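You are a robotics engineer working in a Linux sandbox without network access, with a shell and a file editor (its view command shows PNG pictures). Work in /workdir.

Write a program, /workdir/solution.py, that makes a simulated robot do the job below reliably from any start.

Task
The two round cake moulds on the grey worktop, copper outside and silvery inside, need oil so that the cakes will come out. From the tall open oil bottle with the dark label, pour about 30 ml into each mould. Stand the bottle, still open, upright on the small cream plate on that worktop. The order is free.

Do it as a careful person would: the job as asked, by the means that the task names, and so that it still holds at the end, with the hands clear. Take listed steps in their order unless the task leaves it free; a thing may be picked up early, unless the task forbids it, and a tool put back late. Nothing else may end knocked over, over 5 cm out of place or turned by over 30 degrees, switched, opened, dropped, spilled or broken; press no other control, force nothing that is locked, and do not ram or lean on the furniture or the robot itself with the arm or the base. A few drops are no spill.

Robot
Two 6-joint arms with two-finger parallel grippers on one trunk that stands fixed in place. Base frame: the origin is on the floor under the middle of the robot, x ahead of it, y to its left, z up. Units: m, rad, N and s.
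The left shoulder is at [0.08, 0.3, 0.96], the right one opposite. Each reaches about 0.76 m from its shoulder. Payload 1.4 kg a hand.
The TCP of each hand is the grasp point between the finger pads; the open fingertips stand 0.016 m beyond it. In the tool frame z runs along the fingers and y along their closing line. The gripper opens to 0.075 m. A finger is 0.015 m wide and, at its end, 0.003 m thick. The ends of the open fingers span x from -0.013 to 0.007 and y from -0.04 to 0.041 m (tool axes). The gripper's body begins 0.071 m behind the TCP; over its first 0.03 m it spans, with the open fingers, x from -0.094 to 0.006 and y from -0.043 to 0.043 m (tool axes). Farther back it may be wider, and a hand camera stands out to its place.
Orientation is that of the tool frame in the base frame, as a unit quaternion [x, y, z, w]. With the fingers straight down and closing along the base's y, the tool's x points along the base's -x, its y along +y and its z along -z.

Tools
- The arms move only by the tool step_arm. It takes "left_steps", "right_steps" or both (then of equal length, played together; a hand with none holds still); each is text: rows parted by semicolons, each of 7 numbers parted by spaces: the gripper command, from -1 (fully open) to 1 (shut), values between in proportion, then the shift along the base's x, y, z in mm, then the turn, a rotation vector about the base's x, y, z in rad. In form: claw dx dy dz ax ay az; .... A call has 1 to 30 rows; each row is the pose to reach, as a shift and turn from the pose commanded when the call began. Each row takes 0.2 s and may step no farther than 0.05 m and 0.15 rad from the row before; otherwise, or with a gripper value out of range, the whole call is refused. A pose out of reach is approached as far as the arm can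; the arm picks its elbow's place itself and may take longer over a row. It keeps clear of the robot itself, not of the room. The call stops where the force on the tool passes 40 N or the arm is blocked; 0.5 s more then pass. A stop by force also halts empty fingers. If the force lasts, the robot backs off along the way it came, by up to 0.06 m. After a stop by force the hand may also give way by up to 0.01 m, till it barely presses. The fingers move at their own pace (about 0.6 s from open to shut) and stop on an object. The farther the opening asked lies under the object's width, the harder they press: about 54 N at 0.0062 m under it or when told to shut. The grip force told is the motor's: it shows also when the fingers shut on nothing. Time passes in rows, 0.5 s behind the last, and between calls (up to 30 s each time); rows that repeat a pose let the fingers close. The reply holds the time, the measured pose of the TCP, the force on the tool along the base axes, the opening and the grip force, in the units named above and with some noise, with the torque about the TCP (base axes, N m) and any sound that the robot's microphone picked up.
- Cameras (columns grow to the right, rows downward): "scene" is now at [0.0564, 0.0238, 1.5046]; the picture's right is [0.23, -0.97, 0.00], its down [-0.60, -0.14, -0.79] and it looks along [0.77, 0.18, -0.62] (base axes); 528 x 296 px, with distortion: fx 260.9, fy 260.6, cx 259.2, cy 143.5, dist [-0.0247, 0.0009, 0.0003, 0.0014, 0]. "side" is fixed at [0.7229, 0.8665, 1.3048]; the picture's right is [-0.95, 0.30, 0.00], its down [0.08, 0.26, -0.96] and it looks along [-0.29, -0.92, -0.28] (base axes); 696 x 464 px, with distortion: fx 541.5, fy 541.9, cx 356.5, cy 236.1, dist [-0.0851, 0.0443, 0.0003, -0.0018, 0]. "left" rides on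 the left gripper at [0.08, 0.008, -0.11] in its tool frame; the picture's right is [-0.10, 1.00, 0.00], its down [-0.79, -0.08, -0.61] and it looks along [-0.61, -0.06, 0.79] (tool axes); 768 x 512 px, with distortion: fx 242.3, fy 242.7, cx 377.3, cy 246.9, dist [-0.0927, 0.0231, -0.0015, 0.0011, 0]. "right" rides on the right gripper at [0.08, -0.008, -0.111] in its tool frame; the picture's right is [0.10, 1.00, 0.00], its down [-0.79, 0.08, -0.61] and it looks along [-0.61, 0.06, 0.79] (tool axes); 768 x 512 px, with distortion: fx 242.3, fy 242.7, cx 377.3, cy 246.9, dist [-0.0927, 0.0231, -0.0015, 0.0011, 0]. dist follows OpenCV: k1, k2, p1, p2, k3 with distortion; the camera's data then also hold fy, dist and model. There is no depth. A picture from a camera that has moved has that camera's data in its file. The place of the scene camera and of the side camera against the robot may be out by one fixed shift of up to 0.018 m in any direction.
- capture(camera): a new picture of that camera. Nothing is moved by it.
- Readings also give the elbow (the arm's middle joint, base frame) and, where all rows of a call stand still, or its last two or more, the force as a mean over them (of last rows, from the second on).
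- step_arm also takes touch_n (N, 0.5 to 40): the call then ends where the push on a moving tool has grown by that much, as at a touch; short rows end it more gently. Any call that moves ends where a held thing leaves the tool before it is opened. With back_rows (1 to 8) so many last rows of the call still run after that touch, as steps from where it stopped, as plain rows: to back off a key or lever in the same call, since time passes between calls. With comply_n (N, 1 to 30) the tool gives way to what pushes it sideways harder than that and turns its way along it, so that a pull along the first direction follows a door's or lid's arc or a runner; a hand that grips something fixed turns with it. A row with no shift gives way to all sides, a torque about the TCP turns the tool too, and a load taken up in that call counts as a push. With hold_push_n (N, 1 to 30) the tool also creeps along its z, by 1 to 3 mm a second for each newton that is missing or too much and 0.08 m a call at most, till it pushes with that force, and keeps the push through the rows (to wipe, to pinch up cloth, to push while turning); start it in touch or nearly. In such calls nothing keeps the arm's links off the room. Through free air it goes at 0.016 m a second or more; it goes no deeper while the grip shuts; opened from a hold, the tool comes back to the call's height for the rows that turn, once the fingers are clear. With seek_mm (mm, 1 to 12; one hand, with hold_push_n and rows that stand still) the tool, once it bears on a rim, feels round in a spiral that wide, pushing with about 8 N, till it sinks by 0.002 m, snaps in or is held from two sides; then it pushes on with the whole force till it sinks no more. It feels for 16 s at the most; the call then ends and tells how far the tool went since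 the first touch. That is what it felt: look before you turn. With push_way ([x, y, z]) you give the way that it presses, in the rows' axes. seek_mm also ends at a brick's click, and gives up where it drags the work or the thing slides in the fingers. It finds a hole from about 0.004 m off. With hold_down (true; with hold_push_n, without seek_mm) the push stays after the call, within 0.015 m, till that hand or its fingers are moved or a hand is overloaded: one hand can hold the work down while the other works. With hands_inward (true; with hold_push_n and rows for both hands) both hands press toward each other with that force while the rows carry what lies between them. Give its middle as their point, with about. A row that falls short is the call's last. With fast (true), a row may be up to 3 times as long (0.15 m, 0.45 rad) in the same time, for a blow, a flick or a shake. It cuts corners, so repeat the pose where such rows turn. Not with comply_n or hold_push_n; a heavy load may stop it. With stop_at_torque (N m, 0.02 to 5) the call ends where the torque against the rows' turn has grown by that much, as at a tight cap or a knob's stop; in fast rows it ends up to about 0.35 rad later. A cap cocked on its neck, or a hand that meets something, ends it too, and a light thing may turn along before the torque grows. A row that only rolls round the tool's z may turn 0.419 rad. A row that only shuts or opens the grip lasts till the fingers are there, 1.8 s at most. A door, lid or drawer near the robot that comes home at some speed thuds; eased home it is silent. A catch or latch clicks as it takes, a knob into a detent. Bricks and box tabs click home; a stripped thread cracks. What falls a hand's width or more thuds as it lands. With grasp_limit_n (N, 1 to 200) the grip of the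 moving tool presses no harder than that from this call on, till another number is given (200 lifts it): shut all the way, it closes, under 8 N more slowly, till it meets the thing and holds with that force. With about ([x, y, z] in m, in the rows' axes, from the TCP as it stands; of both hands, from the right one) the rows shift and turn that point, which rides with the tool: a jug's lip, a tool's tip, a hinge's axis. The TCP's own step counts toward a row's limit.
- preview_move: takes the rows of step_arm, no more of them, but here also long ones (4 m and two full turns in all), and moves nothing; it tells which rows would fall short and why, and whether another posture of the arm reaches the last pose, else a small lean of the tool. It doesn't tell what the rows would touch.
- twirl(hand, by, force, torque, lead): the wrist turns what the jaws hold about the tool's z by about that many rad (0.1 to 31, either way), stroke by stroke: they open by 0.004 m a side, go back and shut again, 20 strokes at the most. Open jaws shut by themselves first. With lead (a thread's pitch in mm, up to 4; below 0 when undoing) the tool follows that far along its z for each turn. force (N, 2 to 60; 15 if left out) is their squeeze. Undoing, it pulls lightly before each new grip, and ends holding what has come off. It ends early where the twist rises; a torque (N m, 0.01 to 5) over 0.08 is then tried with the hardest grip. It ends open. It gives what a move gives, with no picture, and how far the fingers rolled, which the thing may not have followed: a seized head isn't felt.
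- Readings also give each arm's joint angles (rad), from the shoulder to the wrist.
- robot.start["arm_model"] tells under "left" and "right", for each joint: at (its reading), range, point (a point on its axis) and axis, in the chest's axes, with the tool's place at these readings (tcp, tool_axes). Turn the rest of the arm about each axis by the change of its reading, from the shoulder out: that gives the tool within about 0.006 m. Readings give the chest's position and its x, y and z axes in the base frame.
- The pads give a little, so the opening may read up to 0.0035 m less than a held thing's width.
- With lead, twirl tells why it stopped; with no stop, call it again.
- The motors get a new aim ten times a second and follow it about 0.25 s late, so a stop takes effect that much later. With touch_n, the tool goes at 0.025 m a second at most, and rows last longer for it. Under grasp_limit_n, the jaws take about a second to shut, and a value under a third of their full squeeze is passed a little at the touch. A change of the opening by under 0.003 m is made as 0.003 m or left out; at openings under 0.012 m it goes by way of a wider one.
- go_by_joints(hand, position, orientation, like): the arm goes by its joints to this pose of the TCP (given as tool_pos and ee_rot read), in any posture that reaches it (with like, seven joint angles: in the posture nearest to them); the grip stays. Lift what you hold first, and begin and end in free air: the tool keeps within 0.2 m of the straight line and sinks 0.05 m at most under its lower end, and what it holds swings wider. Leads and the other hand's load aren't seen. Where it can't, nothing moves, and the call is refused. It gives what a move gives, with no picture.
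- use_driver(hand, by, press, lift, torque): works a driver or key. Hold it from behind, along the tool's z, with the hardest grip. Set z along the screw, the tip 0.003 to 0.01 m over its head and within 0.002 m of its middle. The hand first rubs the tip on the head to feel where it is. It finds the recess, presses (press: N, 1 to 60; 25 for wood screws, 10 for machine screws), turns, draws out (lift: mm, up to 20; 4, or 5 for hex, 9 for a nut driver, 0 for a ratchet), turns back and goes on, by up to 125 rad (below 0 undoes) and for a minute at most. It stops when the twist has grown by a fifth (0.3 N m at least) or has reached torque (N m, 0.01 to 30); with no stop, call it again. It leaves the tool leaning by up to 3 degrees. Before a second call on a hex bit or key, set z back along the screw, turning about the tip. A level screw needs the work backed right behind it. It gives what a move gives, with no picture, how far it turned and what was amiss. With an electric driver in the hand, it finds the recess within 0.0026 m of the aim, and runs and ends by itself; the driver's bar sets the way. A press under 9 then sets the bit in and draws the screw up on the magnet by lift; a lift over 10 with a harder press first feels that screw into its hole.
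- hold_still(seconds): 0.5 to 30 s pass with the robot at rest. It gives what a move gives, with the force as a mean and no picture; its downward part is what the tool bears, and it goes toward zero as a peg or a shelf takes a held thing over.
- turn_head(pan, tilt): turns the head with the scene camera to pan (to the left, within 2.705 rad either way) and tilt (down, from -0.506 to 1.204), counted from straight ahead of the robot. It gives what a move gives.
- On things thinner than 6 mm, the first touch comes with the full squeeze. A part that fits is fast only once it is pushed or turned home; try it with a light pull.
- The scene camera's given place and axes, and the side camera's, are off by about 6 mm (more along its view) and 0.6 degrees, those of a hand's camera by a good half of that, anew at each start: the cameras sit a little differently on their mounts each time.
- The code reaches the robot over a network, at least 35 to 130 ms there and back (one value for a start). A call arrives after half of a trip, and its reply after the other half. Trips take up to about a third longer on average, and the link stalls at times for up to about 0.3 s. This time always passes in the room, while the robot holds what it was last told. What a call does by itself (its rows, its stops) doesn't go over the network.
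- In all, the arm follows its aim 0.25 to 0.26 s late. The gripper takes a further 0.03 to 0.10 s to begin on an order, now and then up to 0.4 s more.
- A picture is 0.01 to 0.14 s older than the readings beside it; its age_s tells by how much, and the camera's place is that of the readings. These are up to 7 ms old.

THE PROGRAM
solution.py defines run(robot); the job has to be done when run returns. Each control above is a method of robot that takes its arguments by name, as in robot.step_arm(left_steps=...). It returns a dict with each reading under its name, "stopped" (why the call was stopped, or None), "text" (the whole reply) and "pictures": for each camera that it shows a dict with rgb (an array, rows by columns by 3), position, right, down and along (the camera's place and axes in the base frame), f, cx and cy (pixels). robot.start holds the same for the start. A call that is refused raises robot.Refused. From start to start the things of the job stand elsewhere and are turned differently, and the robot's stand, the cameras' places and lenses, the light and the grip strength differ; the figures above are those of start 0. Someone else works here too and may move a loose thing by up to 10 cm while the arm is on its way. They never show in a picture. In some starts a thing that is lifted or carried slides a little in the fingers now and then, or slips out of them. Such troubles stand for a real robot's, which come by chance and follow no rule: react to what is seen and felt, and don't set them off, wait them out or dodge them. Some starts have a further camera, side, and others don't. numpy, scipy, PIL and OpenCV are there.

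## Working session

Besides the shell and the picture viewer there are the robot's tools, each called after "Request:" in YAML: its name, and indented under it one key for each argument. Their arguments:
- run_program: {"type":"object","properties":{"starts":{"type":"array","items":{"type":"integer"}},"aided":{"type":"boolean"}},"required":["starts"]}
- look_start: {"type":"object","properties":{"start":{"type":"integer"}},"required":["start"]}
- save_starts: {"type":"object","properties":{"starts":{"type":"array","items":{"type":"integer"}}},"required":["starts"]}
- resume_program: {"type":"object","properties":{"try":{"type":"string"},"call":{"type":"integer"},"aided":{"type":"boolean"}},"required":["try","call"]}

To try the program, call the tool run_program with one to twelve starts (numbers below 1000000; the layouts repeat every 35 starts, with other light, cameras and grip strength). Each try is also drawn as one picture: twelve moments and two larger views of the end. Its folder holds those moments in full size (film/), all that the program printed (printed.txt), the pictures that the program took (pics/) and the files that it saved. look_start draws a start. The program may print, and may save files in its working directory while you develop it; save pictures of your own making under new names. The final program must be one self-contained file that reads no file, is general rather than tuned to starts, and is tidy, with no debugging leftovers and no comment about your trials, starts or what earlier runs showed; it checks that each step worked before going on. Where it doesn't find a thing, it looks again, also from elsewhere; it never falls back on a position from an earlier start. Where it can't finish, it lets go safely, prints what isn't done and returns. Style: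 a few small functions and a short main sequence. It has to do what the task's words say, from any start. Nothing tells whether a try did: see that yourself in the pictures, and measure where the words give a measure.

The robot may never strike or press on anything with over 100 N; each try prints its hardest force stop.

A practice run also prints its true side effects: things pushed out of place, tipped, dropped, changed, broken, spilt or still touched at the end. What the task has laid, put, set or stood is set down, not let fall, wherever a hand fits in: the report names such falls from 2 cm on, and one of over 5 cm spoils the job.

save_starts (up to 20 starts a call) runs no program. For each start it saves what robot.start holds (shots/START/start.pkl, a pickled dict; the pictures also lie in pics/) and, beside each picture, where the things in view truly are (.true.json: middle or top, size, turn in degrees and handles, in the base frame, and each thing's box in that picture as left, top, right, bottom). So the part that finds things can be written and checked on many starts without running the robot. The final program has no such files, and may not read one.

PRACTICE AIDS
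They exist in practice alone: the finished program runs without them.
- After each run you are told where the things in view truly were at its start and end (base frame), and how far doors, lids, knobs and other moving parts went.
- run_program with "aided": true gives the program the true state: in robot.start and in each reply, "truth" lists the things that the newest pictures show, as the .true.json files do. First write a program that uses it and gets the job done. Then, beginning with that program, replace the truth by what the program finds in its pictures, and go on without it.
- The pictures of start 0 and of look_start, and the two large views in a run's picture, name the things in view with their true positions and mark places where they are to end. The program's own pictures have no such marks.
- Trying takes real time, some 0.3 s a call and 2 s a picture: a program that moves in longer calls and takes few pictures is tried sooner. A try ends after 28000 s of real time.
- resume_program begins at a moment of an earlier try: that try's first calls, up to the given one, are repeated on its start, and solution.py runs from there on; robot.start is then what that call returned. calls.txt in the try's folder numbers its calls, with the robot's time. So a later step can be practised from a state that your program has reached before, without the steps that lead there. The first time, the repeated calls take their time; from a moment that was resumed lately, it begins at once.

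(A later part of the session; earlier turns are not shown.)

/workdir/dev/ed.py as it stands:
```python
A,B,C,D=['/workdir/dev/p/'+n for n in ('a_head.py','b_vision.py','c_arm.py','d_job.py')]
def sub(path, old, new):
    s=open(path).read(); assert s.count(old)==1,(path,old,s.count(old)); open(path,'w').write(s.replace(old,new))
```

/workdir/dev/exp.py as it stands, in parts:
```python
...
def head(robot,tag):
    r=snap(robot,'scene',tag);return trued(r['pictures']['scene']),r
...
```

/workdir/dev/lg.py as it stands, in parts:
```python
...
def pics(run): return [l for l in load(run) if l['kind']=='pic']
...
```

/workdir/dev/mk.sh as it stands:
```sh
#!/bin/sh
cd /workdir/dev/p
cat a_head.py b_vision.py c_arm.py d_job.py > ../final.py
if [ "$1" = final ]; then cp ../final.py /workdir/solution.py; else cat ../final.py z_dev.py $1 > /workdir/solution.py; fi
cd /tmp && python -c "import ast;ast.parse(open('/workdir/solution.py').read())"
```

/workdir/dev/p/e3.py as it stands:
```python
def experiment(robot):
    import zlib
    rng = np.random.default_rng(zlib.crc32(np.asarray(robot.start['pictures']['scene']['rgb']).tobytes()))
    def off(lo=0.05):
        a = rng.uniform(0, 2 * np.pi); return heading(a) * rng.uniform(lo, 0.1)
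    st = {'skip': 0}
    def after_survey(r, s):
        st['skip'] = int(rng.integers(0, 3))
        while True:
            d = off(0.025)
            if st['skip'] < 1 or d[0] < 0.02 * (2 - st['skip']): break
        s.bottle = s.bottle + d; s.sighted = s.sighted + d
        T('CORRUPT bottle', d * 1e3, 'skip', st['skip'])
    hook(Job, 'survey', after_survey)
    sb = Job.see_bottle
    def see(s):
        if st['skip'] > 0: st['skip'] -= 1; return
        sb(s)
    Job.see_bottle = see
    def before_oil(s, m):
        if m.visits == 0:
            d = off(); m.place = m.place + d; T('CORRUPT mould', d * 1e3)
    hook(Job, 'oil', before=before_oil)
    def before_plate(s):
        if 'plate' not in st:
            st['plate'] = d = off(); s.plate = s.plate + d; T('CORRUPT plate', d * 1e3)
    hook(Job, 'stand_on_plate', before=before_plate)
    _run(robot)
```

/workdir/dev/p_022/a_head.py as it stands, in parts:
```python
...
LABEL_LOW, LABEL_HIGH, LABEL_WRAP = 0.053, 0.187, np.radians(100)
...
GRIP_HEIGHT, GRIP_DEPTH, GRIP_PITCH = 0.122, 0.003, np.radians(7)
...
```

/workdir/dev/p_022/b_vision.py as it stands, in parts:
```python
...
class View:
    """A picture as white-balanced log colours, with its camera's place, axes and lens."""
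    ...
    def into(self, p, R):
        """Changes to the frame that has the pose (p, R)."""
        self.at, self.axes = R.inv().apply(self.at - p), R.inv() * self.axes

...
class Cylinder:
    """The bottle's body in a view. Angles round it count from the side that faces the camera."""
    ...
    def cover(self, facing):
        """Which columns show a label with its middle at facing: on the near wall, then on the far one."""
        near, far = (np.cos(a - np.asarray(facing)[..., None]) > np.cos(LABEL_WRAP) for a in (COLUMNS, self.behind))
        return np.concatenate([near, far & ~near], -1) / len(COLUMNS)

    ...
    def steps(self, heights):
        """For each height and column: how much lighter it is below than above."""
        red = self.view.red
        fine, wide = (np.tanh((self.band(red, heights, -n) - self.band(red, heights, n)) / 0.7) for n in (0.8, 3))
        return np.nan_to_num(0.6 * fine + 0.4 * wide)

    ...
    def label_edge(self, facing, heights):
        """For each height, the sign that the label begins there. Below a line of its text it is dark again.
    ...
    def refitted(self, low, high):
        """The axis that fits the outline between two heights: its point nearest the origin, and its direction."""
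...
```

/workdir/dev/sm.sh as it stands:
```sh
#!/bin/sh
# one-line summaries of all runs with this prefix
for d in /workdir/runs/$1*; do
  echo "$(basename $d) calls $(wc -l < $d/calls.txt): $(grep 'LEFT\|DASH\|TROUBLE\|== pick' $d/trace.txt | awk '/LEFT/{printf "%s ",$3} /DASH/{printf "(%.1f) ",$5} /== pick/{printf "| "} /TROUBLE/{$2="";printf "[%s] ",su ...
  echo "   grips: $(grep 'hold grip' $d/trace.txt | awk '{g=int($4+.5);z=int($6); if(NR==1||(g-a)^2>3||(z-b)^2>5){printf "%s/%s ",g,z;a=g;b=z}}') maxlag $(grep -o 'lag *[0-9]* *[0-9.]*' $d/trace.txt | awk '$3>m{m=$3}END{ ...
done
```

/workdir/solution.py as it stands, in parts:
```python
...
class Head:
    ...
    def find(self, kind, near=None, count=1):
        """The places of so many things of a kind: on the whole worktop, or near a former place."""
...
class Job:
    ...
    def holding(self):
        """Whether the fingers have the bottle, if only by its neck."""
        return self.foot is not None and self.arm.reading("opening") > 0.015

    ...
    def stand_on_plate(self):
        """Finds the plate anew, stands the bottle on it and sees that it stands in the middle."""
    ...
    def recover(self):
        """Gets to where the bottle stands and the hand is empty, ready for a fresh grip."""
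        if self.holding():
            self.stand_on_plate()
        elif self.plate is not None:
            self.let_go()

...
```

View /workdir/dev/m1.png

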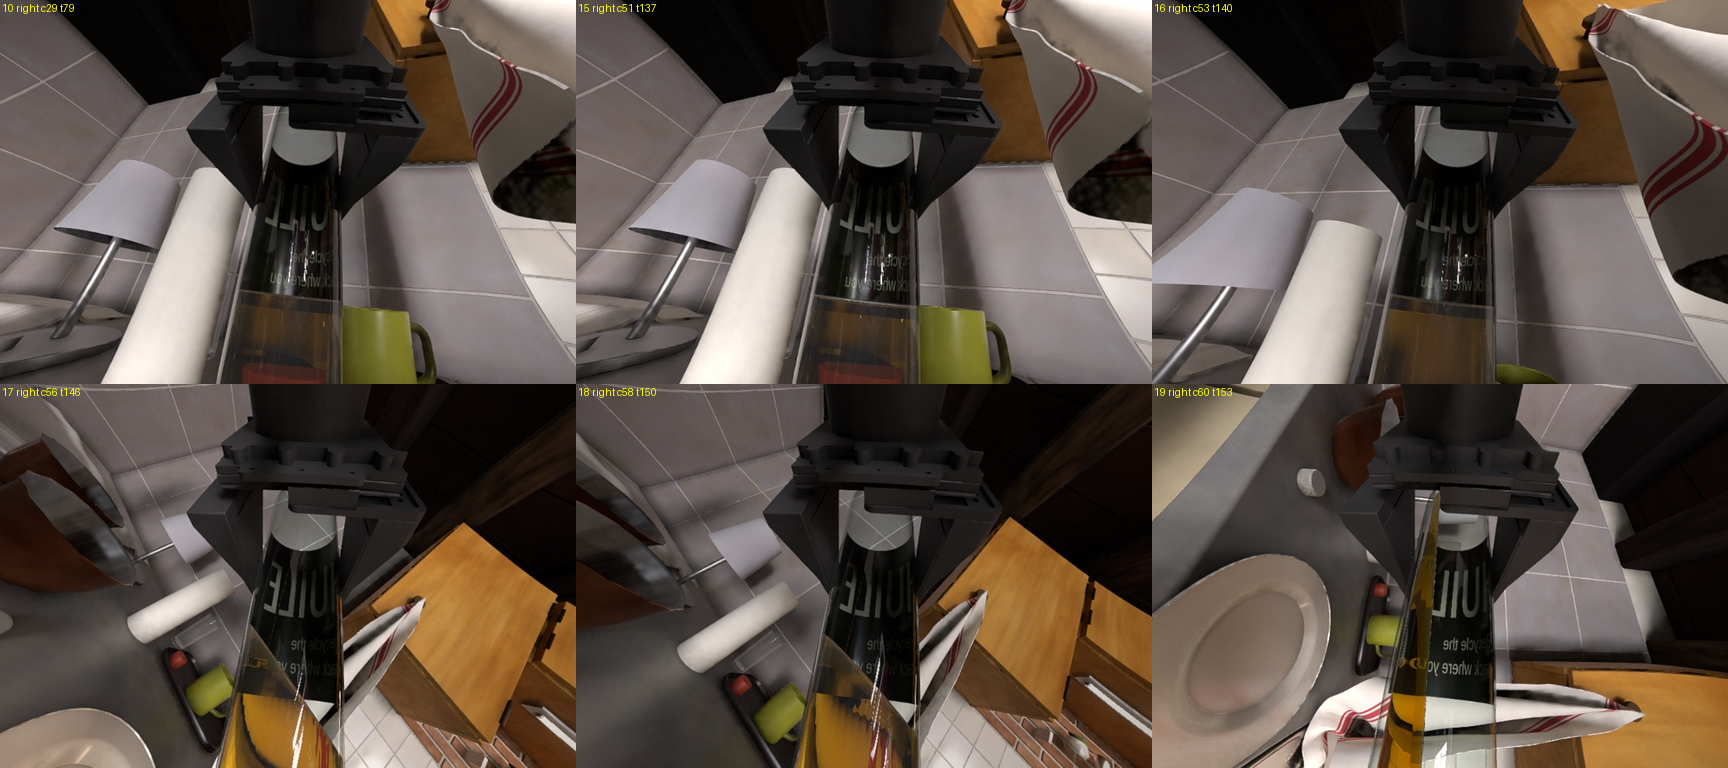

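```bash
cd /workdir; cat > dev/t32.py <<'EOF'
import sys,numpy as np
sys.path.insert(0,'/workdir/dev')
from lg import pics
exec(open('/workdir/dev/p/a_head.py').read()+open('/workdir/dev/p/b_vision.py').read())
np.set_printoptions(precision=1,suppress=True)
P=pics(sys.argv[1])
for n in map(int,sys.argv[2:]):
    l=P[n]; v=View(l['pic']); v.at=l['at']; v.axes=Rot.from_quat(l['axes']); v.into(l['tool'][0],Rot.from_quat(l['tool'][1]))
    foot,axis=l['foot'],l['axis']; grip=-foot@axis
    m,a=Cylinder(v,foot,axis).refitted(grip-.09,grip-.008)
    print(n,'prior',foot*1e3,np.degrees(axis),'facing',np.degrees(l['facing']),'fit',m*1e3,np.degrees(a))
    grips=np.arange(max(GRIP_HEIGHT-.007,grip-.012),GRIP_HEIGHT+.03,.00005)
    c=Cylinder(v,m,a); h=LABEL_LOW-grips
    near,far=np.split(c.cover(l['facing']),2); print(' near',near.sum(),'far',far.sum())
    e=c.label_edge(l['facing'],h); st=c.steps(h); top=-c.steps(h+LABEL_HIGH-LABEL_LOW)[:,48:]@far/far.sum()
    print(' edge',grips[e.argmax()],e.max(),'far',grips[(st[:,48:]@far).argmax()],(st[:,48:]@far/far.sum()).max(),'top',grips[top.argmax()],top.max())
EOF
python dev/t32.py 023_start19 10 15 16 17
```

```text
10 prior [120.4  -0.   13.8] [-56.8  -0.   -7.2] facing 160.0 fit [-0.5 -1.1  4.6] [-57.   -0.7  -5.8]
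 near 0.020833333333333332 far 0.9166666666666665
 edge 0.11989999999999945 0.19301993829801428 far 0.11994999999999945 0.3536873854358088 top 0.11499999999999999 0.20992856917754665
15 prior [121.9  -0.   12.1] [-56.9  -0.   -6.8] facing 160.0 fit [-0.3 -0.9  2.1] [-56.8  -0.1  -7.3]
 near 0.020833333333333332 far 0.9166666666666665
 edge 0.11619999999999986 0.7818338781626981 far 0.11629999999999985 0.7274029226126998 top 0.12224999999999919 0.6193233037113467
16 prior [115.   -0.7  16.8] [-56.8  -0.1  -7.3] facing 160.0 fit [-0.4 -1.   3.8] [-57.   -0.4  -6. ]
 near 0.020833333333333332 far 0.9166666666666665
 edge 0.11499999999999999 0.6413319620425517 far 0.11499999999999999 0.5339975743977862 top 0.11614999999999986 0.5009889147000981
17 prior [114.   -0.1  16. ] [-57.   -0.4  -6. ] facing 160.0 fit [ 0.3 -0.5 -2.4] [-56.8  -0.3  -7.4]
 near 0.020833333333333332 far 0.9166666666666665
 edge 0.12334999999999907 0.6011438518127596 far 0.12329999999999908 0.5290227131071417 top 0.12389999999999901 0.5848653900691055
```

```bash
cd /workdir; cat > /tmp/e.py <<'EOF'
exec(open('/workdir/dev/ed.py').read())
sub(D, '''        """Gets to where the bottle stands and the hand is empty, ready for a fresh grip."""
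        if self.holding():
            self.stand_on_plate()
''', '''        """Frees the hand for a fresh grip, and looks for the moulds, which it may have hidden."""
        if self.holding():
            self.stand_on_plate()
            for mould in self.moulds:
                (mould.place,) = self.head.find("mould", mould.place)
''')
EOF
python /tmp/e.py; sed -i 's/d = off(); m.place = m.place + d; T/d = off()\n            while min(apart(m.place + d, o.place) for o in s.moulds if o is not m) < 0.16: d = off()\n            m.place = m.place + d; T/' dev/p/e3.py; sh dev/mk.sh e3.py; tail -14 solution.py
```

```text
        if st['skip'] > 0: st['skip'] -= 1; return
        sb(s)
    Job.see_bottle = see
    def before_oil(s, m):
        if m.visits == 0:
            d = off()
            while min(apart(m.place + d, o.place) for o in s.moulds if o is not m) < 0.16: d = off()
            m.place = m.place + d; T('CORRUPT mould', d * 1e3)
    hook(Job, 'oil', before=before_oil)
    def before_plate(s):
        if 'plate' not in st:
            st['plate'] = d = off(); s.plate = s.plate + d; T('CORRUPT plate', d * 1e3)
    hook(Job, 'stand_on_plate', before=before_plate)
    _run(robot)
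```

Request:
run_program:
  starts: [7,11,8,32,14]
  aided: true

```text
start 7: the program ran to its end; ended at 291 s after 149 calls; force stops 0; side effects: none; picture: runs/024_start7/film.png
truly, at the start (base frame, m): oil bottle middle [0.73, -0.09, 1.059], turned -90.0 degrees; copper cake mould middle [0.69, 0.23, 0.931], turned -90.0 degrees; copper cake mould middle [0.67, 0.05, 0.931], turned -90.0 degrees; dessert plate middle [0.664, -0.263, 0.901], turned 136.0 degrees; lid middle [0.6, -0.07, 0.898], turned -90.0 degrees; hob four zone key middle [0.604, 0.59, 0.896], slid to -0.0 (shut 0.0, open 0.002); oven temperature dial middle [0.579, 0.6, 0.764], turned to 0.0 degrees (shut 0.0, open 260.0); cutlery drawer middle [0.756, 0.242, 0.753], slid to 0.0 (shut 0.0, open 0.359); hob three zone key middle [0.604, 0.63, 0.896], slid to -0.0 (shut 0.0, open 0.002); utensil drawer middle [0.756, -0.161, 0.753], slid to 0.0 (shut 0.0, open 0.359); hob two zone key middle [0.604, 0.67, 0.896], slid to -0.0 (shut 0.0, open 0.002)
truly, at the end (base frame, m): oil bottle middle [0.664, -0.265, 1.064], turned -99.0 degrees; copper cake mould middle [0.69, 0.23, 0.931], turned -90.0 degrees; copper cake mould middle [0.67, 0.05, 0.931], turned -90.0 degrees; dessert plate middle [0.664, -0.263, 0.901], turned 136.0 degrees; hob four zone key middle [0.604, 0.59, 0.896], slid to -0.0 (shut 0.0, open 0.002); hob three zone key middle [0.604, 0.63, 0.896], slid to -0.0 (shut 0.0, open 0.002); oven temperature dial middle [0.579, 0.6, 0.764], turned to 0.0 degrees (shut 0.0, open 260.0); hob two zone key middle [0.604, 0.67, 0.896], slid to -0.0 (shut 0.0, open 0.002)
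truly, parts that move: hob four zone key slides from 0 (shut) to 2 (open) mm: -0 at the start, -0 to -0 on the way, -0 at the end; oven temperature dial turns from 0 (shut) to 260 (open) degrees: 0 at the start, 0 to 0 on the way, 0 at the end; cutlery drawer slides from 0 (shut) to 359 (open) mm: 0 at the start, 0 to 0 on the way, 0 at the end; hob three zone key slides from 0 (shut) to 2 (open) mm: -0 at the start, -0 to -0 on the way, -0 at the end; utensil drawer slides from 0 (shut) to 359 (open) mm: 0 at the start, 0 to 0 on the way, 0 at the end; hob two zone key slides from 0 (shut) to 2 (open) mm: -0 at the start, -0 to -0 on the way, -0 at the end; lamp button slides from 0 (shut) to 4 (open) mm: -0 at the start, -0 to -0 on the way, -0 at the end
Trouble: the bottle isn't where it was.
Trouble: a mould is out of reach.
Done. The moulds got 29.7 and 28.7 ml.

start 11: the program ran to its end; ended at 333 s after 164 calls; force stops 0; side effects: none; picture: runs/024_start11/film.png
truly, at the start (base frame, m): oil bottle middle [0.769, -0.092, 1.059], turned 2.0 degrees; copper cake mould middle [0.69, 0.23, 0.931], turned -90.0 degrees; copper cake mould middle [0.67, 0.05, 0.931], turned -90.0 degrees; dessert plate middle [0.621, -0.202, 0.901], turned 176.0 degrees; lid middle [0.6, -0.07, 0.898], turned -90.0 degrees; hob four zone key middle [0.604, 0.59, 0.896], slid to -0.0 (shut 0.0, open 0.002); oven temperature dial middle [0.579, 0.6, 0.764], turned to 0.0 degrees (shut 0.0, open 260.0); cutlery drawer middle [0.756, 0.242, 0.753], slid to 0.0 (shut 0.0, open 0.359); hob three zone key middle [0.604, 0.63, 0.896], slid to -0.0 (shut 0.0, open 0.002); utensil drawer middle [0.756, -0.161, 0.753], slid to 0.0 (shut 0.0, open 0.359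); hob two zone key middle [0.604, 0.67, 0.896], slid to -0.0 (shut 0.0, open 0.002)
truly, at the end (base frame, m): oil bottle middle [0.631, -0.199, 1.064], turned -2.0 degrees; copper cake mould middle [0.69, 0.23, 0.931], turned -90.0 degrees; copper cake mould middle [0.67, 0.05, 0.931], turned -90.0 degrees; dessert plate middle [0.621, -0.202, 0.901], turned 176.0 degrees; hob four zone key middle [0.604, 0.59, 0.896], slid to -0.0 (shut 0.0, open 0.002); hob three zone key middle [0.604, 0.63, 0.896], slid to -0.0 (shut 0.0, open 0.002); oven temperature dial middle [0.579, 0.6, 0.764], turned to 0.0 degrees (shut 0.0, open 260.0); hob two zone key middle [0.604, 0.67, 0.896], slid to -0.0 (shut 0.0, open 0.002)
truly, parts that move: hob four zone key slides from 0 (shut) to 2 (open) mm: -0 at the start, -0 to -0 on the way, -0 at the end; oven temperature dial turns from 0 (shut) to 260 (open) degrees: 0 at the start, 0 to 0 on the way, 0 at the end; cutlery drawer slides from 0 (shut) to 359 (open) mm: 0 at the start, 0 to 0 on the way, 0 at the end; hob three zone key slides from 0 (shut) to 2 (open) mm: -0 at the start, -0 to -0 on the way, -0 at the end; utensil drawer slides from 0 (shut) to 359 (open) mm: 0 at the start, 0 to 0 on the way, 0 at the end; hob two zone key slides from 0 (shut) to 2 (open) mm: -0 at the start, -0 to -0 on the way, -0 at the end; lamp button slides from 0 (shut) to 4 (open) mm: -0 at the start, -0 to -0 on the way, -0 at the end
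Trouble: the bottle isn't where it was.
Trouble: a mould is out of reach.
Done. The moulds got 34.7 and 39.1 ml.

start 8: the program ran to its end; ended at 232 s after 125 calls; force stops 0; side effects: none; picture: runs/024_start8/film.png
truly, at the start (base frame, m): oil bottle middle [0.758, -0.189, 1.059], turned -42.0 degrees; copper cake mould middle [0.64, 0.18, 0.931], turned -90.0 degrees; copper cake mould middle [0.62, 0.0, 0.931], turned -90.0 degrees; dessert plate middle [0.6, -0.273, 0.901], turned -5.0 degrees; lid middle [0.55, -0.12, 0.898], turned -90.0 degrees; hob four zone key middle [0.554, 0.54, 0.896], slid to -0.0 (shut 0.0, open 0.002); oven temperature dial middle [0.529, 0.55, 0.764], turned to 0.0 degrees (shut 0.0, open 260.0); hob three zone key middle [0.554, 0.58, 0.896], slid to -0.0 (shut 0.0, open 0.002); utensil drawer middle [0.706, -0.211, 0.753], slid to 0.0 (shut 0.0, open 0.359); cutlery drawer middle [0.706, 0.192, 0.753], slid to 0.0 (shut 0.0, open 0.359); hob two zone key middle [0.554, 0.62, 0.896], slid to -0.0 (shut 0.0, open 0.002); hob one zone key middle [0.554, 0.66, 0.896], slid to -0.0 (shut 0.0, open 0.002); tea towel middle [0.746, -0.407, 1.126], its own corners [[0.709, -0.453, 0.891], [0.651, -0.453, 0.951], [0.743, -0.403, 1.495], [0.711, -0.341, 1.111]], 8% lying open
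truly, at the end (base frame, m): oil bottle middle [0.603, -0.277, 1.064], turned -42.0 degrees; copper cake mould middle [0.64, 0.18, 0.931], turned -90.0 degrees; copper cake mould middle [0.62, 0.0, 0.931], turned -90.0 degrees; dessert plate middle [0.6, -0.273, 0.901], turned -5.0 degrees; hob four zone key middle [0.554, 0.54, 0.896], slid to -0.0 (shut 0.0, open 0.002); hob three zone key middle [0.554, 0.58, 0.896], slid to -0.0 (shut 0.0, open 0.002); hob two zone key middle [0.554, 0.62, 0.896], slid to -0.0 (shut 0.0, open 0.002); oven temperature dial middle [0.529, 0.55, 0.764], turned to 0.0 degrees (shut 0.0, open 260.0); hob one zone key middle [0.554, 0.66, 0.896], slid to -0.0 (shut 0.0, open 0.002); lid middle [0.55, -0.12, 0.898], turned -90.0 degrees; tea towel middle [0.746, -0.407, 1.126], its own corners [[0.709, -0.453, 0.891], [0.651, -0.453, 0.951], [0.743, -0.403, 1.495], [0.711, -0.341, 1.111]], 8% lying open
truly, parts that move: hob four zone key slides from 0 (shut) to 2 (open) mm: -0 at the start, -0 to -0 on the way, -0 at the end; oven temperature dial turns from 0 (shut) to 260 (open) degrees: 0 at the start, 0 to 0 on the way, 0 at the end; hob three zone key slides from 0 (shut) to 2 (open) mm: -0 at the start, -0 to -0 on the way, -0 at the end; utensil drawer slides from 0 (shut) to 359 (open) mm: 0 at the start, 0 to 0 on the way, 0 at the end; cutlery drawer slides from 0 (shut) to 359 (open) mm: 0 at the start, 0 to 0 on the way, 0 at the end; hob two zone key slides from 0 (shut) to 2 (open) mm: -0 at the start, -0 to -0 on the way, -0 at the end; hob one zone key slides from 0 (shut) to 2 (open) mm: -0 at the start, -0 to -0 on the way, -0 at the end; lamp button slides from 0 (shut) to 4 (open) mm: -0 at the start, -0 to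 -0 on the way, -0 at the end
Trouble: the bottle isn't where it was.
Done. The moulds got 28.5 and 31.6 ml.

start 32: the program ran to its end; ended at 485 s after 220 calls; force stops 0; side effects: none; picture: runs/024_start32/film.png
truly, at the start (base frame, m): oil bottle middle [0.703, 0.009, 1.059], turned -43.0 degrees; copper cake mould middle [0.64, 0.33, 0.931], turned -90.0 degrees; copper cake mould middle [0.62, 0.15, 0.931], turned -90.0 degrees; dessert plate middle [0.588, -0.173, 0.901], turned 149.0 degrees; lid middle [0.55, 0.03, 0.898], turned -90.0 degrees; cutlery drawer middle [0.706, 0.342, 0.753], slid to 0.0 (shut 0.0, open 0.359); utensil drawer middle [0.706, -0.061, 0.753], slid to 0.0 (shut 0.0, open 0.359); lamp button middle [0.815, 0.325, 0.908], slid to -0.0 (shut 0.0, open 0.004); tea towel middle [0.746, -0.257, 1.126], its own corners [[0.709, -0.303, 0.891], [0.651, -0.303, 0.951], [0.743, -0.253, 1.495], [0.711, -0.191, 1.111]], 8% lying open; oven temperature dial middle [0.529, 0.7, 0.764], turned to 0.0 degrees (shut 0.0, open 260.0)
truly, at the end (base frame, m): oil bottle middle [0.592, -0.178, 1.064], turned -37.0 degrees; copper cake mould middle [0.64, 0.33, 0.931], turned -90.0 degrees; copper cake mould middle [0.62, 0.15, 0.931], turned -90.0 degrees; dessert plate middle [0.588, -0.173, 0.901], turned 149.0 degrees; oven temperature dial middle [0.529, 0.7, 0.764], turned to 0.0 degrees (shut 0.0, open 260.0); tea towel middle [0.746, -0.257, 1.126], its own corners [[0.709, -0.303, 0.891], [0.651, -0.303, 0.951], [0.743, -0.253, 1.495], [0.711, -0.191, 1.111]], 8% lying open
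truly, parts that move: cutlery drawer slides from 0 (shut) to 359 (open) mm: 0 at the start, 0 to 0 on the way, 0 at the end; utensil drawer slides from 0 (shut) to 359 (open) mm: 0 at the start, 0 to 0 on the way, 0 at the end; lamp button slides from 0 (shut) to 4 (open) mm: -0 at the start, -0 to -0 on the way, -0 at the end; oven temperature dial turns from 0 (shut) to 260 (open) degrees: 0 at the start, 0 to 0 on the way, 0 at the end
Trouble: the bottle isn't where it was.
Trouble: the bottle has slid in the fingers.
Trouble: a mould is out of reach.
Trouble: the bottle has slid in the fingers.
Trouble: the bottle has slipped.
Done. The moulds got 30.1 and 31.8 ml.

start 14: the program ran to its end; ended at 294 s after 145 calls; force stops 0; side effects: none; picture: runs/024_start14/film.png
truly, at the start (base frame, m): oil bottle middle [0.589, -0.005, 1.059], turned -2.0 degrees; copper cake mould middle [0.59, 0.33, 0.931], turned -90.0 degrees; copper cake mould middle [0.57, 0.15, 0.931], turned -90.0 degrees; dessert plate middle [0.552, -0.163, 0.901], turned 92.0 degrees; lid middle [0.5, 0.03, 0.898], turned -90.0 degrees; cutlery drawer middle [0.656, 0.342, 0.753], slid to 0.0 (shut 0.0, open 0.359); lamp button middle [0.765, 0.325, 0.908], slid to -0.0 (shut 0.0, open 0.004); utensil drawer middle [0.656, -0.061, 0.753], slid to 0.0 (shut 0.0, open 0.359); tea towel middle [0.696, -0.257, 1.126], its own corners [[0.659, -0.303, 0.891], [0.601, -0.303, 0.951], [0.693, -0.253, 1.495], [0.661, -0.191, 1.111]], 8% lying open; oven temperature dial middle [0.479, 0.7, 0.764], turned to 0.0 degrees (shut 0.0, open 260.0); battery table lamp middle [0.809, 0.325, 1.036], turned -90.0 degrees; kitchen roll middle [0.75, 0.085, 1.002], turned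 -90.0 degrees
truly, at the end (base frame, m): oil bottle middle [0.552, -0.168, 1.064], turned -6.0 degrees; copper cake mould middle [0.59, 0.33, 0.931], turned -90.0 degrees; copper cake mould middle [0.57, 0.15, 0.931], turned -90.0 degrees; dessert plate middle [0.552, -0.163, 0.901], turned 92.0 degrees; oven temperature dial middle [0.479, 0.7, 0.764], turned to 0.0 degrees (shut 0.0, open 260.0); tea towel middle [0.696, -0.257, 1.126], its own corners [[0.659, -0.303, 0.891], [0.601, -0.303, 0.951], [0.693, -0.253, 1.495], [0.661, -0.191, 1.111]], 8% lying open
truly, parts that move: cutlery drawer slides from 0 (shut) to 359 (open) mm: 0 at the start, 0 to 0 on the way, 0 at the end; lamp button slides from 0 (shut) to 4 (open) mm: -0 at the start, -0 to -0 on the way, -0 at the end; utensil drawer slides from 0 (shut) to 359 (open) mm: 0 at the start, 0 to 0 on the way, 0 at the end; oven temperature dial turns from 0 (shut) to 260 (open) degrees: 0 at the start, 0 to 0 on the way, 0 at the end
Trouble: the bottle isn't where it was.
Trouble: a mould is out of reach.
Done. The moulds got 31.0 and 31.0 ml.
```

```bash
cd /workdir; sh dev/sm.sh 024 | cut -c1-420; grep "LEFT\|DASH\|   oil\|label\|hold grip\|TROUBLE\|== pick" runs/024_start11/trace.txt | cut -c1-100 | awk '/label/{l=$3" "$4;next} /hold/{h=$4" z"$6" p"$10;next} /oil/{print $0," | ",l," | ",h;next} {print}'
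```

```text
024_start11 calls 164: | [24.3  the bottle isn't where it was] | 156.3 (94.6) 149.1 (95.7) 134.3 (95.4) 121.5 [135.7  a mould is out of reach] | 122.6 (96.4) 112.0 (97.3) 99.3 (96.8) 98.4 (97.8) 83.5 
   grips: 117/2 119/2 117/3 123/-3 123/-15 118/-16 122/-3  maxlag 12.1
024_start14 calls 145: | [27.0  the bottle isn't where it was] | 149.9 (95.0) 137.4 (95.8) 118.9 [123.3  a mould is out of reach] | 117.4 (96.4) 110.0 (97.5) 93.7 (96.8) 86.4 
   grips: 126/0 125/-4 128/-4 135/-7 122/-1 122/-7 121/-3 122/-7 129/-8  maxlag 8.8
024_start32 calls 220: | [22.6  the bottle isn't where it was] | [71.1  the bottle has slid in the fingers] | 153.4 (94.8) 145.7 (95.8) 123.3 [165.2  a mould is out of reach] | [232.1  the bottle has slid in the fingers] | [300.4  the bottle has slipped] | 123.4 (96.3) 98.3 (95.2) 98.3 (96.7) 91.5 
   grips: 122/-2 124/-1 129/-1 117/-7 122/-3 128/-4 122/-8  maxlag 9.8
024_start7 calls 149: | [24.5  the bottle isn't where it was] | 120.0 (96.8) 109.6 (97.7) 93.8 (96.5) 90.2 [137.4  a mould is out of reach] | 89.3 (98.6) 75.4 (99.3) 60.6 
   grips: 125/-2 123/-2 127/-5 125/-6  maxlag 9.4
024_start8 calls 125: | [23.0  the bottle isn't where it was] | 142.7 (95.4) 132.8 (96.3) 121.0 (96.2) 114.1 112.4 (97.7) 102.8 (98.7) 87.8 (97.8) 80.8 
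   grips: 119/-1 123/-1 122/-4 127/-4 125/-6 129/-7 131/-6 129/-7  maxlag 9.9
  19.6 == pick_up
  24.3 TROUBLE the bottle isn't where it was
  36.7 == pick_up
  82.8    oil 155.9 0.31/0.07  |  -0.0635 0.59/0.07  |  116.5 z3.3 p7.1
  85.5    oil 156.7 0.32/0.06  |  -0.0644 0.52/0.07  |  117.4 z3.4 p6.4
  85.5 LEFT 156.3
  98.7 c44 DASH aim 94.58 late 0.00 lag 41  8.2
 102.0    oil 149.0 0.29/0.05  |  -0.0636 0.64/0.09  |  116.6 z2.1 p7.7
 104.9    oil 149.3 0.37/0.03  |  -0.0636 0.40/0.07  |  116.6 z2.2 p7.9
 104.9 LEFT 149.1
 114.3 c54 DASH aim 95.71 late 0.70 lag 39  7.7
 117.6    oil 134.5 0.40/0.06  |  -0.0634 0.67/0.13  |  116.4 z2.4 p7.3
 120.3    oil 134.2 0.41/0.04  |  -0.0634 0.53/0.10  |  116.4 z1.8 p8.0
 120.3 LEFT 134.3
 129.6 c64 DASH aim 95.36 late 0.52 lag 38  8.0
 132.9    oil 121.8 0.39/0.05  |  -0.0636 0.70/0.16  |  116.6 z2.2 p7.9
 135.7    oil 121.3 0.47/0.04  |  -0.0633 0.58/0.10  |  116.3 z2.0 p8.4
 135.7 LEFT 121.5
 135.7 TROUBLE a mould is out of reach
 172.3 == pick_up
 217.1    oil 133.4 0.22/0.02  |  -0.0652 0.61/0.10  |  118.2 z-16.7 p8.8
 221.2    oil 121.3 0.33/0.02  |  -0.0686 0.70/0.10  |  121.6 z-3.5 p8.0
 225.0    oil 123.9 0.22/0.04  |  -0.0686 0.80/0.11  |  121.6 z-2.5 p7.3
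 225.0 LEFT 122.6
 235.9 c113 DASH aim 96.40 late -0.20 lag 38  7.0
 239.9    oil 112.3 0.31/0.04  |  -0.0686 0.72/0.11  |  121.6 z-2.8 p7.5
 243.4    oil 111.8 0.41/0.03  |  -0.0691 0.79/0.12  |  122.1 z-2.4 p7.5
 243.4 LEFT 112.0
 254.1 c123 DASH aim 97.30 late 0.07 lag 40  7.5
 258.1    oil 99.9 0.32/0.04  |  -0.0686 0.71/0.11  |  121.6 z-2.6 p7.5
 261.9    oil 98.8 0.36/0.04  |  -0.0685 0.74/0.12  |  121.5 z-3.8 p8.1
 261.9 LEFT 99.3
 272.5 c133 DASH aim 96.81 late 0.10 lag 46  7.9
 276.8    oil 99.1 0.31/0.03  |  -0.0688 0.69/0.11  |  121.8 z-3.0 p7.8
 280.4    oil 97.8 0.37/0.05  |  -0.0685 0.75/0.08  |  121.5 z-2.5 p7.8
 280.4 LEFT 98.4
 292.5 c144 DASH aim 97.78 late 1.18 lag 42  7.3
 296.6    oil 83.0 0.31/0.05  |  -0.0681 0.65/0.10  |  121.1 z-3.4 p8.1
 300.4    oil 84.0 0.32/0.04  |  -0.0682 0.68/0.10  |  121.2 z-3.8 p8.1
 300.4 LEFT 83.5
```

```bash
cd /workdir; grep -n "TROUBLE the bottle has sl" -B7 -A9 runs/024_start32/trace.txt | cut -c1-175
```

```text
36-  60.5 c22 move r 0 0.645 -0.001 1.017 err [-3.1 -0.7 -5.4] [-0.4  0.7 -0.1] dq [ 0.1 -0.2  1.   0.1  0.2  0.1] lag  8  0.8 op 74.9
37-  61.8 c23 move r 0 0.645 -0.001 1.017 err [-0.5  1.1  3.1] [ 0.  -0.3 -0.1] dq [ 0.2 -0.1 -0.2  0.1  0.3 -0.1] lag 13  1.3 op 74.9
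38-  63.2 c24 move r 0 0.645 -0.001 1.017 err [-0.6  0.8 -0.7] [ 0.1 -0.  -0.1] dq [ 0.1  0.   0.2 -0.3  0.2  0.1] lag 12  1.3 op 74.9
39-  65.7 c25 move r 0 0.696 0.012 1.015 err [ 0.6 -1.2  0.9] [0.2 0.1 0.3] dq [-0.2 -0.1 -0.1  0.3 -0.5  0.1] lag 13  1.3 op 74.9
40-  71.1 c27 move r 1 0.696 0.011 1.071 err [ 5.6 -0.  19.6] [ 1.5 -3.5 -0.2] dq [-0.2  0.4 -1.7 -2.6  0.1 -0.4] lag 28  4.2 op 60.1
41-  71.1 c28 look pic 9 bias [ 1.8 -1.8 -2. ]  ([0.7, 0.006, 1.06], 1, [0.889, 1.23])
42-  71.1    label -0.0722 0.01/0.00
43:  71.1 TROUBLE the bottle has slid in the fingers
44-  71.1 == lower
45-  73.2 c29 move r 1 0.704 0.017 1.075 err [ 2.  -1.4 15.9] [ 1.  -2.3 -0.5] dq [-0.1 -0.1 -1.  -1.3  0.4 -0.3] lag 33  5.7 op 60.1
46-  75.7 c30 move r 0 0.706 0.016 1.090 err [ 2.2  1.2 -1.5] [ 0.1 -0.3 -0.1] dq [ 0.   0.9 -1.  -0.2  0.2 -0.1] lag 12  1.6 op 60.1
47-  75.7 c31 look pic 10 bias [ 1.6 -1.9 -2. ]  ([0.706, 0.011, 1.06], 3, [0.889, 1.23])
48-  75.7 == let_go
49-  81.9 c33 move r 0 0.563 -0.020 1.105 err [ 2.6 -0.1 -1.4] [-0.  -0.1 -0.2] dq [-0.1  0.6 -0.3 -0.4  0.  -0.1] lag 10  1.4 op 74.9
50-  81.9 == recover
51-  81.9 == let_go
52-  87.1 c35 move r 0 0.420 -0.057 1.118 err [ 1.2 -0.2 -4.5] [-0.2  0.2  0. ] dq [-0.2  0.4  0.5 -0.5 -0.3  0. ] lag  4  1.0 op 74.9
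--
160- 218.0 c100 look pic 37 bias [ 1.4 -1.3 -1.6]  ([0.596, -0.179, 1.064], 0, [0.895, 1.233])
161- 218.0    standing e [-8.1  1.6] z 0.8953 phi 40 sc 0.46
162- 224.3 c101 move r 0 0.538 -0.185 1.019 err [ 0.1 -1.3 -1.3] [-0.2  0.4 -0. ] dq [-0.2  0.  -0.1  0.5 -0.2 -0.1] lag 10  0.9 op 74.6
163- 226.6 c102 move r 0 0.591 -0.177 1.017 err [-0.1 -0.2 -1.3] [ 0.  -0.  -0.1] dq [ 0.   0.1  0.2 -0.4  0.1  0. ] lag  9  1.1 op 74.6
164- 232.1 c104 move r 1 0.590 -0.177 1.071 err [ 3.3  0.9 41.5] [ 1.8 -7.   0.3] dq [-0.1 -1.5 -0.9 -4.8 -0.4 -0.1] lag  7  1.9 op 59.7
165- 232.1 c105 look pic 38 bias [ 1.7 -1.3 -1.6]  ([0.598, -0.179, 1.064], 1, [0.895, 1.234])
166- 232.1    label -0.0722 0.02/0.01
167: 232.1 TROUBLE the bottle has slid in the fingers
168- 232.1 == lower
169- 234.0 c106 move r 1 0.591 -0.174 1.097 err [ 1.1 -2.1 16.2] [ 0.7 -2.9 -0.5] dq [-0.1 -0.6 -0.2 -2.3  0.4 -0.1] lag 34  6.4 op 59.7
170- 236.4 c107 move r 0 0.592 -0.176 1.113 err [ 0.4  0.6 -1.2] [ 0.1 -0.1  0. ] dq [ 0.   0.2  0.2 -0.5  0.   0.1] lag  9  1.2 op 59.7
171- 236.4 c108 look pic 39 bias [ 1.6 -1.3 -1.5]  ([0.597, -0.178, 1.065], 3, [0.894, 1.236])
172- 236.4 == let_go
173- 243.0 c110 move r 0 0.445 -0.197 1.127 err [-1.2  0.2 -3.2] [-0.   0.4  0.1] dq [ 0.1 -0.1  0.5  0.1 -0.1  0.1] lag  6  0.7 op 74.6
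174- 243.0 == recover
175- 243.0 == let_go
176- 247.6 c112 move r 0 0.341 -0.213 1.139 err [-0.7  0.9 -0.6] [ 0.3  0.1 -0. ] dq [ 0.4 -0.1  0.1 -0.   0.4  0.3] lag  8  1.1 op 74.6
--
208- 296.3 c131 move r 1 0.595 0.086 1.130 err [-1.1 -1.9 10.5] [ 1.6 -0.8 -0.1] dq [-0.  -0.4 -1.2  0.4  0.1  0.8] lag 24  2.8 op 52.5
209- 296.3 c132 look pic 47 bias [ 1.8 -1.5 -1.5] [-0.   0.2 -0.2] ([0.6, 0.037, 1.098], 51, [0.959, 1.238])
210- 296.3    label -0.0690 0.38/0.19
211- 296.3    hold grip 122.0 z -3.1 y -0.3 pitch 1.0 roll -2.4
212- 296.3    oil 134.7 0.06/0.03
213- 300.4 c133 move r 1 0.622 0.093 1.130 err [-0.7  3.5  4.4] [ 0.1 -1.   1.1] dq [ 0.1 -0.2  0.4 -1.5 -1.  -0.7] lag 30  3.3 op 37.3
214- 300.4 c134 look pic 48 bias [ 1.8 -1.5 -1.5] [-0.8 -0.   0.1] ([0.626, 0.058, 1.052], 26, [0.881, 1.223])
215: 300.4 TROUBLE the bottle has slipped
216- 300.4 == recover
217- 300.4 == stand_on_plate
218- 306.0 c135 move r 1 0.518 -0.307 1.287 err [ -0.9  -4.2 -12.1] [-1.5  2.4 -0.6] dq [-0.2  0.1  0.2  2.3  0.4 -1.8] lag 40  8.3 op 25.4
219- 306.0    search pic 49 plate_score 0.585 -0.173 e[-2.7 -0.2] 0.94
220- 309.0 c137 move r 1 0.587 -0.185 1.215 err [-2.5  0.3 -7.2] [-0.8  0.9 -0.1] dq [ 0.2 -0.4  1.2  0.2  0.3 -0.6] lag 49  8.9 op 25.4
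221- 309.0 c138 look pic 50 bias [ 2.  -1.3 -1.3]  ([0.582, -0.186, 1.101], 3, [0.93, 1.272])
222- 310.6 c139 move r 1 0.587 -0.185 1.200 err [ 2.1  0.3 -5. ] [-0.2  0.6  0.1] dq [-0.1  0.5 -0.   0.1 -0.1 -0.1] lag 53  9.3 op 25.4
223- 312.0 c140 move r 1 0.587 -0.185 1.200 err [ 0.4 -0.2 -1.4] [-0.2  0.2 -0.3] dq [ 0.1  0.1 -0.   0.1  0.5 -0.1] lag 52  9.3 op 25.4
224- 312.0 == lower
```

```bash
cd /workdir; awk '$1>=261 && $1<=293' runs/024_start11/trace.txt | cut -c1-175; awk '$1>=104.9 && $1<=130' runs/024_start11/trace.txt | grep "move\|look\|DASH\|hold" | cut -c1-175; cat dev/mg.py | tail -25
```

```text
 261.9 c126 move r 1 0.644 0.000 1.130 err [ 0.1 -0.   0.1] [ 0.6 -0.4  0.1] dq [-0.  -0.2  0.5 -0.7 -0.1  0.3] lag 32  5.2 op 60.7
 261.9 c127 look pic 49 bias [-2.2 -1.9  0.5] [ 0.  -0.7 -0.1] ([0.634, 0.026, 1.163], 40, [1.007, 1.318])
 261.9    label -0.0685 0.74/0.12
 261.9    hold grip 121.5 z -3.8 y -0.2 pitch 8.1 roll -0.1
 261.9    oil 98.8 0.36/0.04
 261.9 LEFT 99.3
 266.1 c128 move r 1 0.656 0.005 1.065 err [ 0.3  1.  -9.1] [-1.   0.8  0.1] dq [ 0.   0.1  1.5 -0.6 -0.1 -0.4] lag 38  5.5 op 60.7
 266.1 c129 look pic 50 bias [-2.5 -1.9  0.4]  ([0.656, 0.045, 1.047], 91, [1.006, 1.087])
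 266.1    label -0.0679 0.87/0.42
 266.1    hold grip 120.9 z -2.0 y 2.7 pitch 7.5 roll 0.1
 268.6 c130 move r 1 0.680 0.007 1.065 err [ 1.6 -1.1 -3.8] [-0.8  0.7 -0.2] dq [-0.2  0.5 -0.6  0.9 -0.  -0.3] lag 45  7.0 op 60.7
 268.6    search pic 51 mould_score 0.711 0.240 e[21.4  9.8] 0.76
 272.5 c133 DASH aim 96.81 late 0.10 lag 46  7.9
 276.8 c134 move r 1 0.644 -0.001 1.130 err [-1.7  0.1  6.5] [ 0.7 -0.8  0. ] dq [ 0.1 -0.4 -0.2 -0.5  0.1  0. ] lag 33  5.7 op 60.7
 276.8 c135 look pic 52 bias [-2.5 -1.9  0.4] [-0.1 -0.4 -0.2] ([0.635, 0.029, 1.164], 48, [1.021, 1.307])
 276.8    label -0.0688 0.69/0.11
 276.8    hold grip 121.8 z -3.0 y 0.1 pitch 7.8 roll -0.0
 276.8    oil 99.1 0.31/0.03
 280.4 c136 move r 1 0.667 -0.002 1.130 err [0.2 0.5 0.7] [ 0.1  0.  -0. ] dq [ 0.   0.3 -0.7  0.5  0.   0.1] lag 41  7.0 op 60.7
 280.4 c137 look pic 53 bias [-2.5 -1.9  0.4] [ 0.  -0.2 -0.1] ([0.654, 0.024, 1.161], 41, [1.007, 1.316])
 280.4    label -0.0685 0.75/0.08
 280.4    hold grip 121.5 z -2.5 y -0.7 pitch 7.8 roll -0.2
 280.4    oil 97.8 0.37/0.05
 280.4 LEFT 98.4
 284.5 c138 move r 1 0.658 0.006 1.065 err [-0.1  0.2 -6. ] [-0.7  0.8  0. ] dq [ 0.  -0.6  2.  -0.3 -0.  -0. ] lag 39  6.3 op 60.7
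 284.5 c139 look pic 54 bias [-2.4 -1.8  0.3]  ([0.657, 0.045, 1.054], 91, [1.012, 1.095])
 284.5    label -0.0688 0.85/0.44
 284.5    hold grip 121.8 z -1.8 y -1.7 pitch 6.8 roll -0.4
 287.0 c140 move r 1 0.660 0.009 1.065 err [0.9 0.1 7.3] [ 0.2 -0.7  0. ] dq [-0.1  1.9 -4.8  1.9 -0.1 -0.5] lag 31  5.4 op 60.7
 288.5 c141 move r 1 0.660 0.009 1.065 err [-1.1 -1.8  0.5] [ 0.2 -0.  -0. ] dq [-0.1 -1.6  3.  -1.4  0.   0.2] lag 33  5.5 op 60.7
 288.5    search pic 55 mould_score 0.712 0.240 e[22.4  9.8] 0.74
 292.5 c144 DASH aim 97.78 late 1.18 lag 42  7.3
 104.9 c47 move r 1 0.640 -0.166 1.130 err [ 0.1  0.1 -2.7] [0.1 0.2 0.2] dq [-0.  -0.   0.4 -0.2 -0.2  0.2] lag 40  7.5 op 61.1
 104.9 c48 look pic 18 bias [-2.3 -1.7  0.9] [-0.1 -0.1  0.2] ([0.641, -0.137, 1.165], 40, [1.013, 1.318])
 104.9    hold grip 116.6 z 2.2 y -0.3 pitch 7.9 roll -0.7
 108.4 c49 move r 1 0.655 -0.163 1.065 err [-0.6  1.2  1. ] [-0.3 -0.2 -0.3] dq [ 0.2  0.2 -0.2 -0.4  0.4 -0.6] lag 34  6.4 op 61.1
 108.4 c50 look pic 19 bias [-2.2 -1.8  0.8]  ([0.66, -0.116, 1.064], 89, [1.024, 1.104])
 108.4    hold grip 116.3 z 2.7 y -0.0 pitch 8.1 roll -0.2
 110.3 c51 move r 1 0.654 -0.163 1.065 err [ 0.7  0.1 -4. ] [-0.6  0.7  0. ] dq [-0.   0.3  0.   0.4 -0.1 -0.3] lag 38  7.3 op 61.1
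 114.3 c54 DASH aim 95.71 late 0.70 lag 39  7.7
 117.6 c55 move r 1 0.639 -0.166 1.130 err [ 0.3 -0.7  6.1] [ 0.9 -0.8 -0.3] dq [-0.1 -0.1 -0.8  0.2  0.2  0.6] lag 34  6.6 op 61.1
 117.6 c56 look pic 21 bias [-2.2 -1.8  0.8] [ 0.1 -0.5 -0. ] ([0.64, -0.135, 1.17], 47, [1.028, 1.313])
 117.6    hold grip 116.4 z 2.4 y -0.6 pitch 7.3 roll -0.5
 120.3 c57 move r 1 0.640 -0.166 1.130 err [ 0.6  1.4 -2.5] [0.  0.1 0.4] dq [ 0.   0.1  0.3 -0.4 -0.3  0. ] lag 40  7.4 op 61.1
 120.3 c58 look pic 22 bias [-2.2 -1.8  0.8] [-0.  -0.1 -0. ] ([0.639, -0.137, 1.166], 40, [1.012, 1.319])
 120.3    hold grip 116.4 z 1.8 y -0.5 pitch 8.0 roll -0.7
 123.8 c59 move r 1 0.656 -0.163 1.065 err [-0.9 -0.2  1.6] [-0.2 -0.1 -0.1] dq [ 0.  -0.2  0.1 -0.2  0.1 -0.4] lag 34  6.3 op 61.1
 123.8 c60 look pic 23 bias [-2.1 -1.7  0.9]  ([0.66, -0.118, 1.066], 88, [1.024, 1.107])
 123.8    hold grip 116.1 z 2.4 y -0.2 pitch 7.9 roll -0.1
 125.7 c61 move r 1 0.655 -0.163 1.065 err [ 0.6 -0.6  0.7] [-0.1 -0.  -0.1] dq [-0.1  0.1 -0.2  0.   0.  -0.2] lag 33  6.3 op 61.1
 129.6 c64 DASH aim 95.36 late 0.52 lag 38  8.0
import sys,glob,re,os,numpy as np
X=[]
for d in sorted(d for pre in sys.argv[1:] for d in glob.glob(f'/workdir/runs/{pre}*')):
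    t=open(d+'/trace.txt').read();sv,rest=t.split('== pick_up',1)
    sc=lambda txt,k:[[float(x) for x in re.findall(r'\] (\d\.\d\d)',l)] for l in txt.split('\n') if k+'_score' in l]
    f=lambda a:'%.2f'%min(np.concatenate(a)) if len(a) else '-'
    e=lambda k:[np.array(x.split(),float) for l in rest.split('\n') if k+'_score' in l for x in re.findall(r'e\[(.*?)\]',l)]
    st=[float(x) for x in re.findall(r'standing.* sc (\S+)',t)]
    lab=[float(x) for x in re.findall(r'label \S+ (\S+?)/',t)];oil=[(float(a),float(b)) for a,b in re.findall(r' oil \S+ (\S+)/(\S+)',t)]
    nl=len(re.findall('LEFT',t))
    print(os.path.basename(d)[2:].replace('start',''),'b',f(sc(sv,'bottle')),'p',f(sc(sv,'plate')[:1]),'m',f(sc(sv,'mould')[:1]),'hand',*[x[0] for x in sc(sv,'plate')[1:]+sc(sv,'mould')[1:]],'| m',f(sc(rest,'mould')),'p',f(sc(rest,'plate')),'st %.2f lab %.2f oil %.2f extra %d'%(min(st),min(lab),min([a for a,b in oil]+[9]),len(oil)-2*nl))
    ev=re.findall(r'LEFT (\S+)|DASH aim (\S+)',t)
    for a,b,c in zip(ev,ev[1:],ev[2:]):
        if a[0] and b[1] and c[0]: X.append((float(a[0]),float(b[1]),float(a[0])-float(c[0])))
X=np.array(X);A=np.c_[np.ones(len(X)),X[:,0]-120,X[:,1]-96];y=np.sqrt(np.clip(X[:,2],0,None));w=np.linalg.lstsq(A,y,rcond=None)[0]
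print('tilt = %.2f %+.4f*left + %.2f*sqrt(w)'%(96-w[0]/w[2]+120*w[1]/w[2],-w[1]/w[2],1/w[2]),'rms sqrt %.2f'%np.std(A@w-y),len(X))
```

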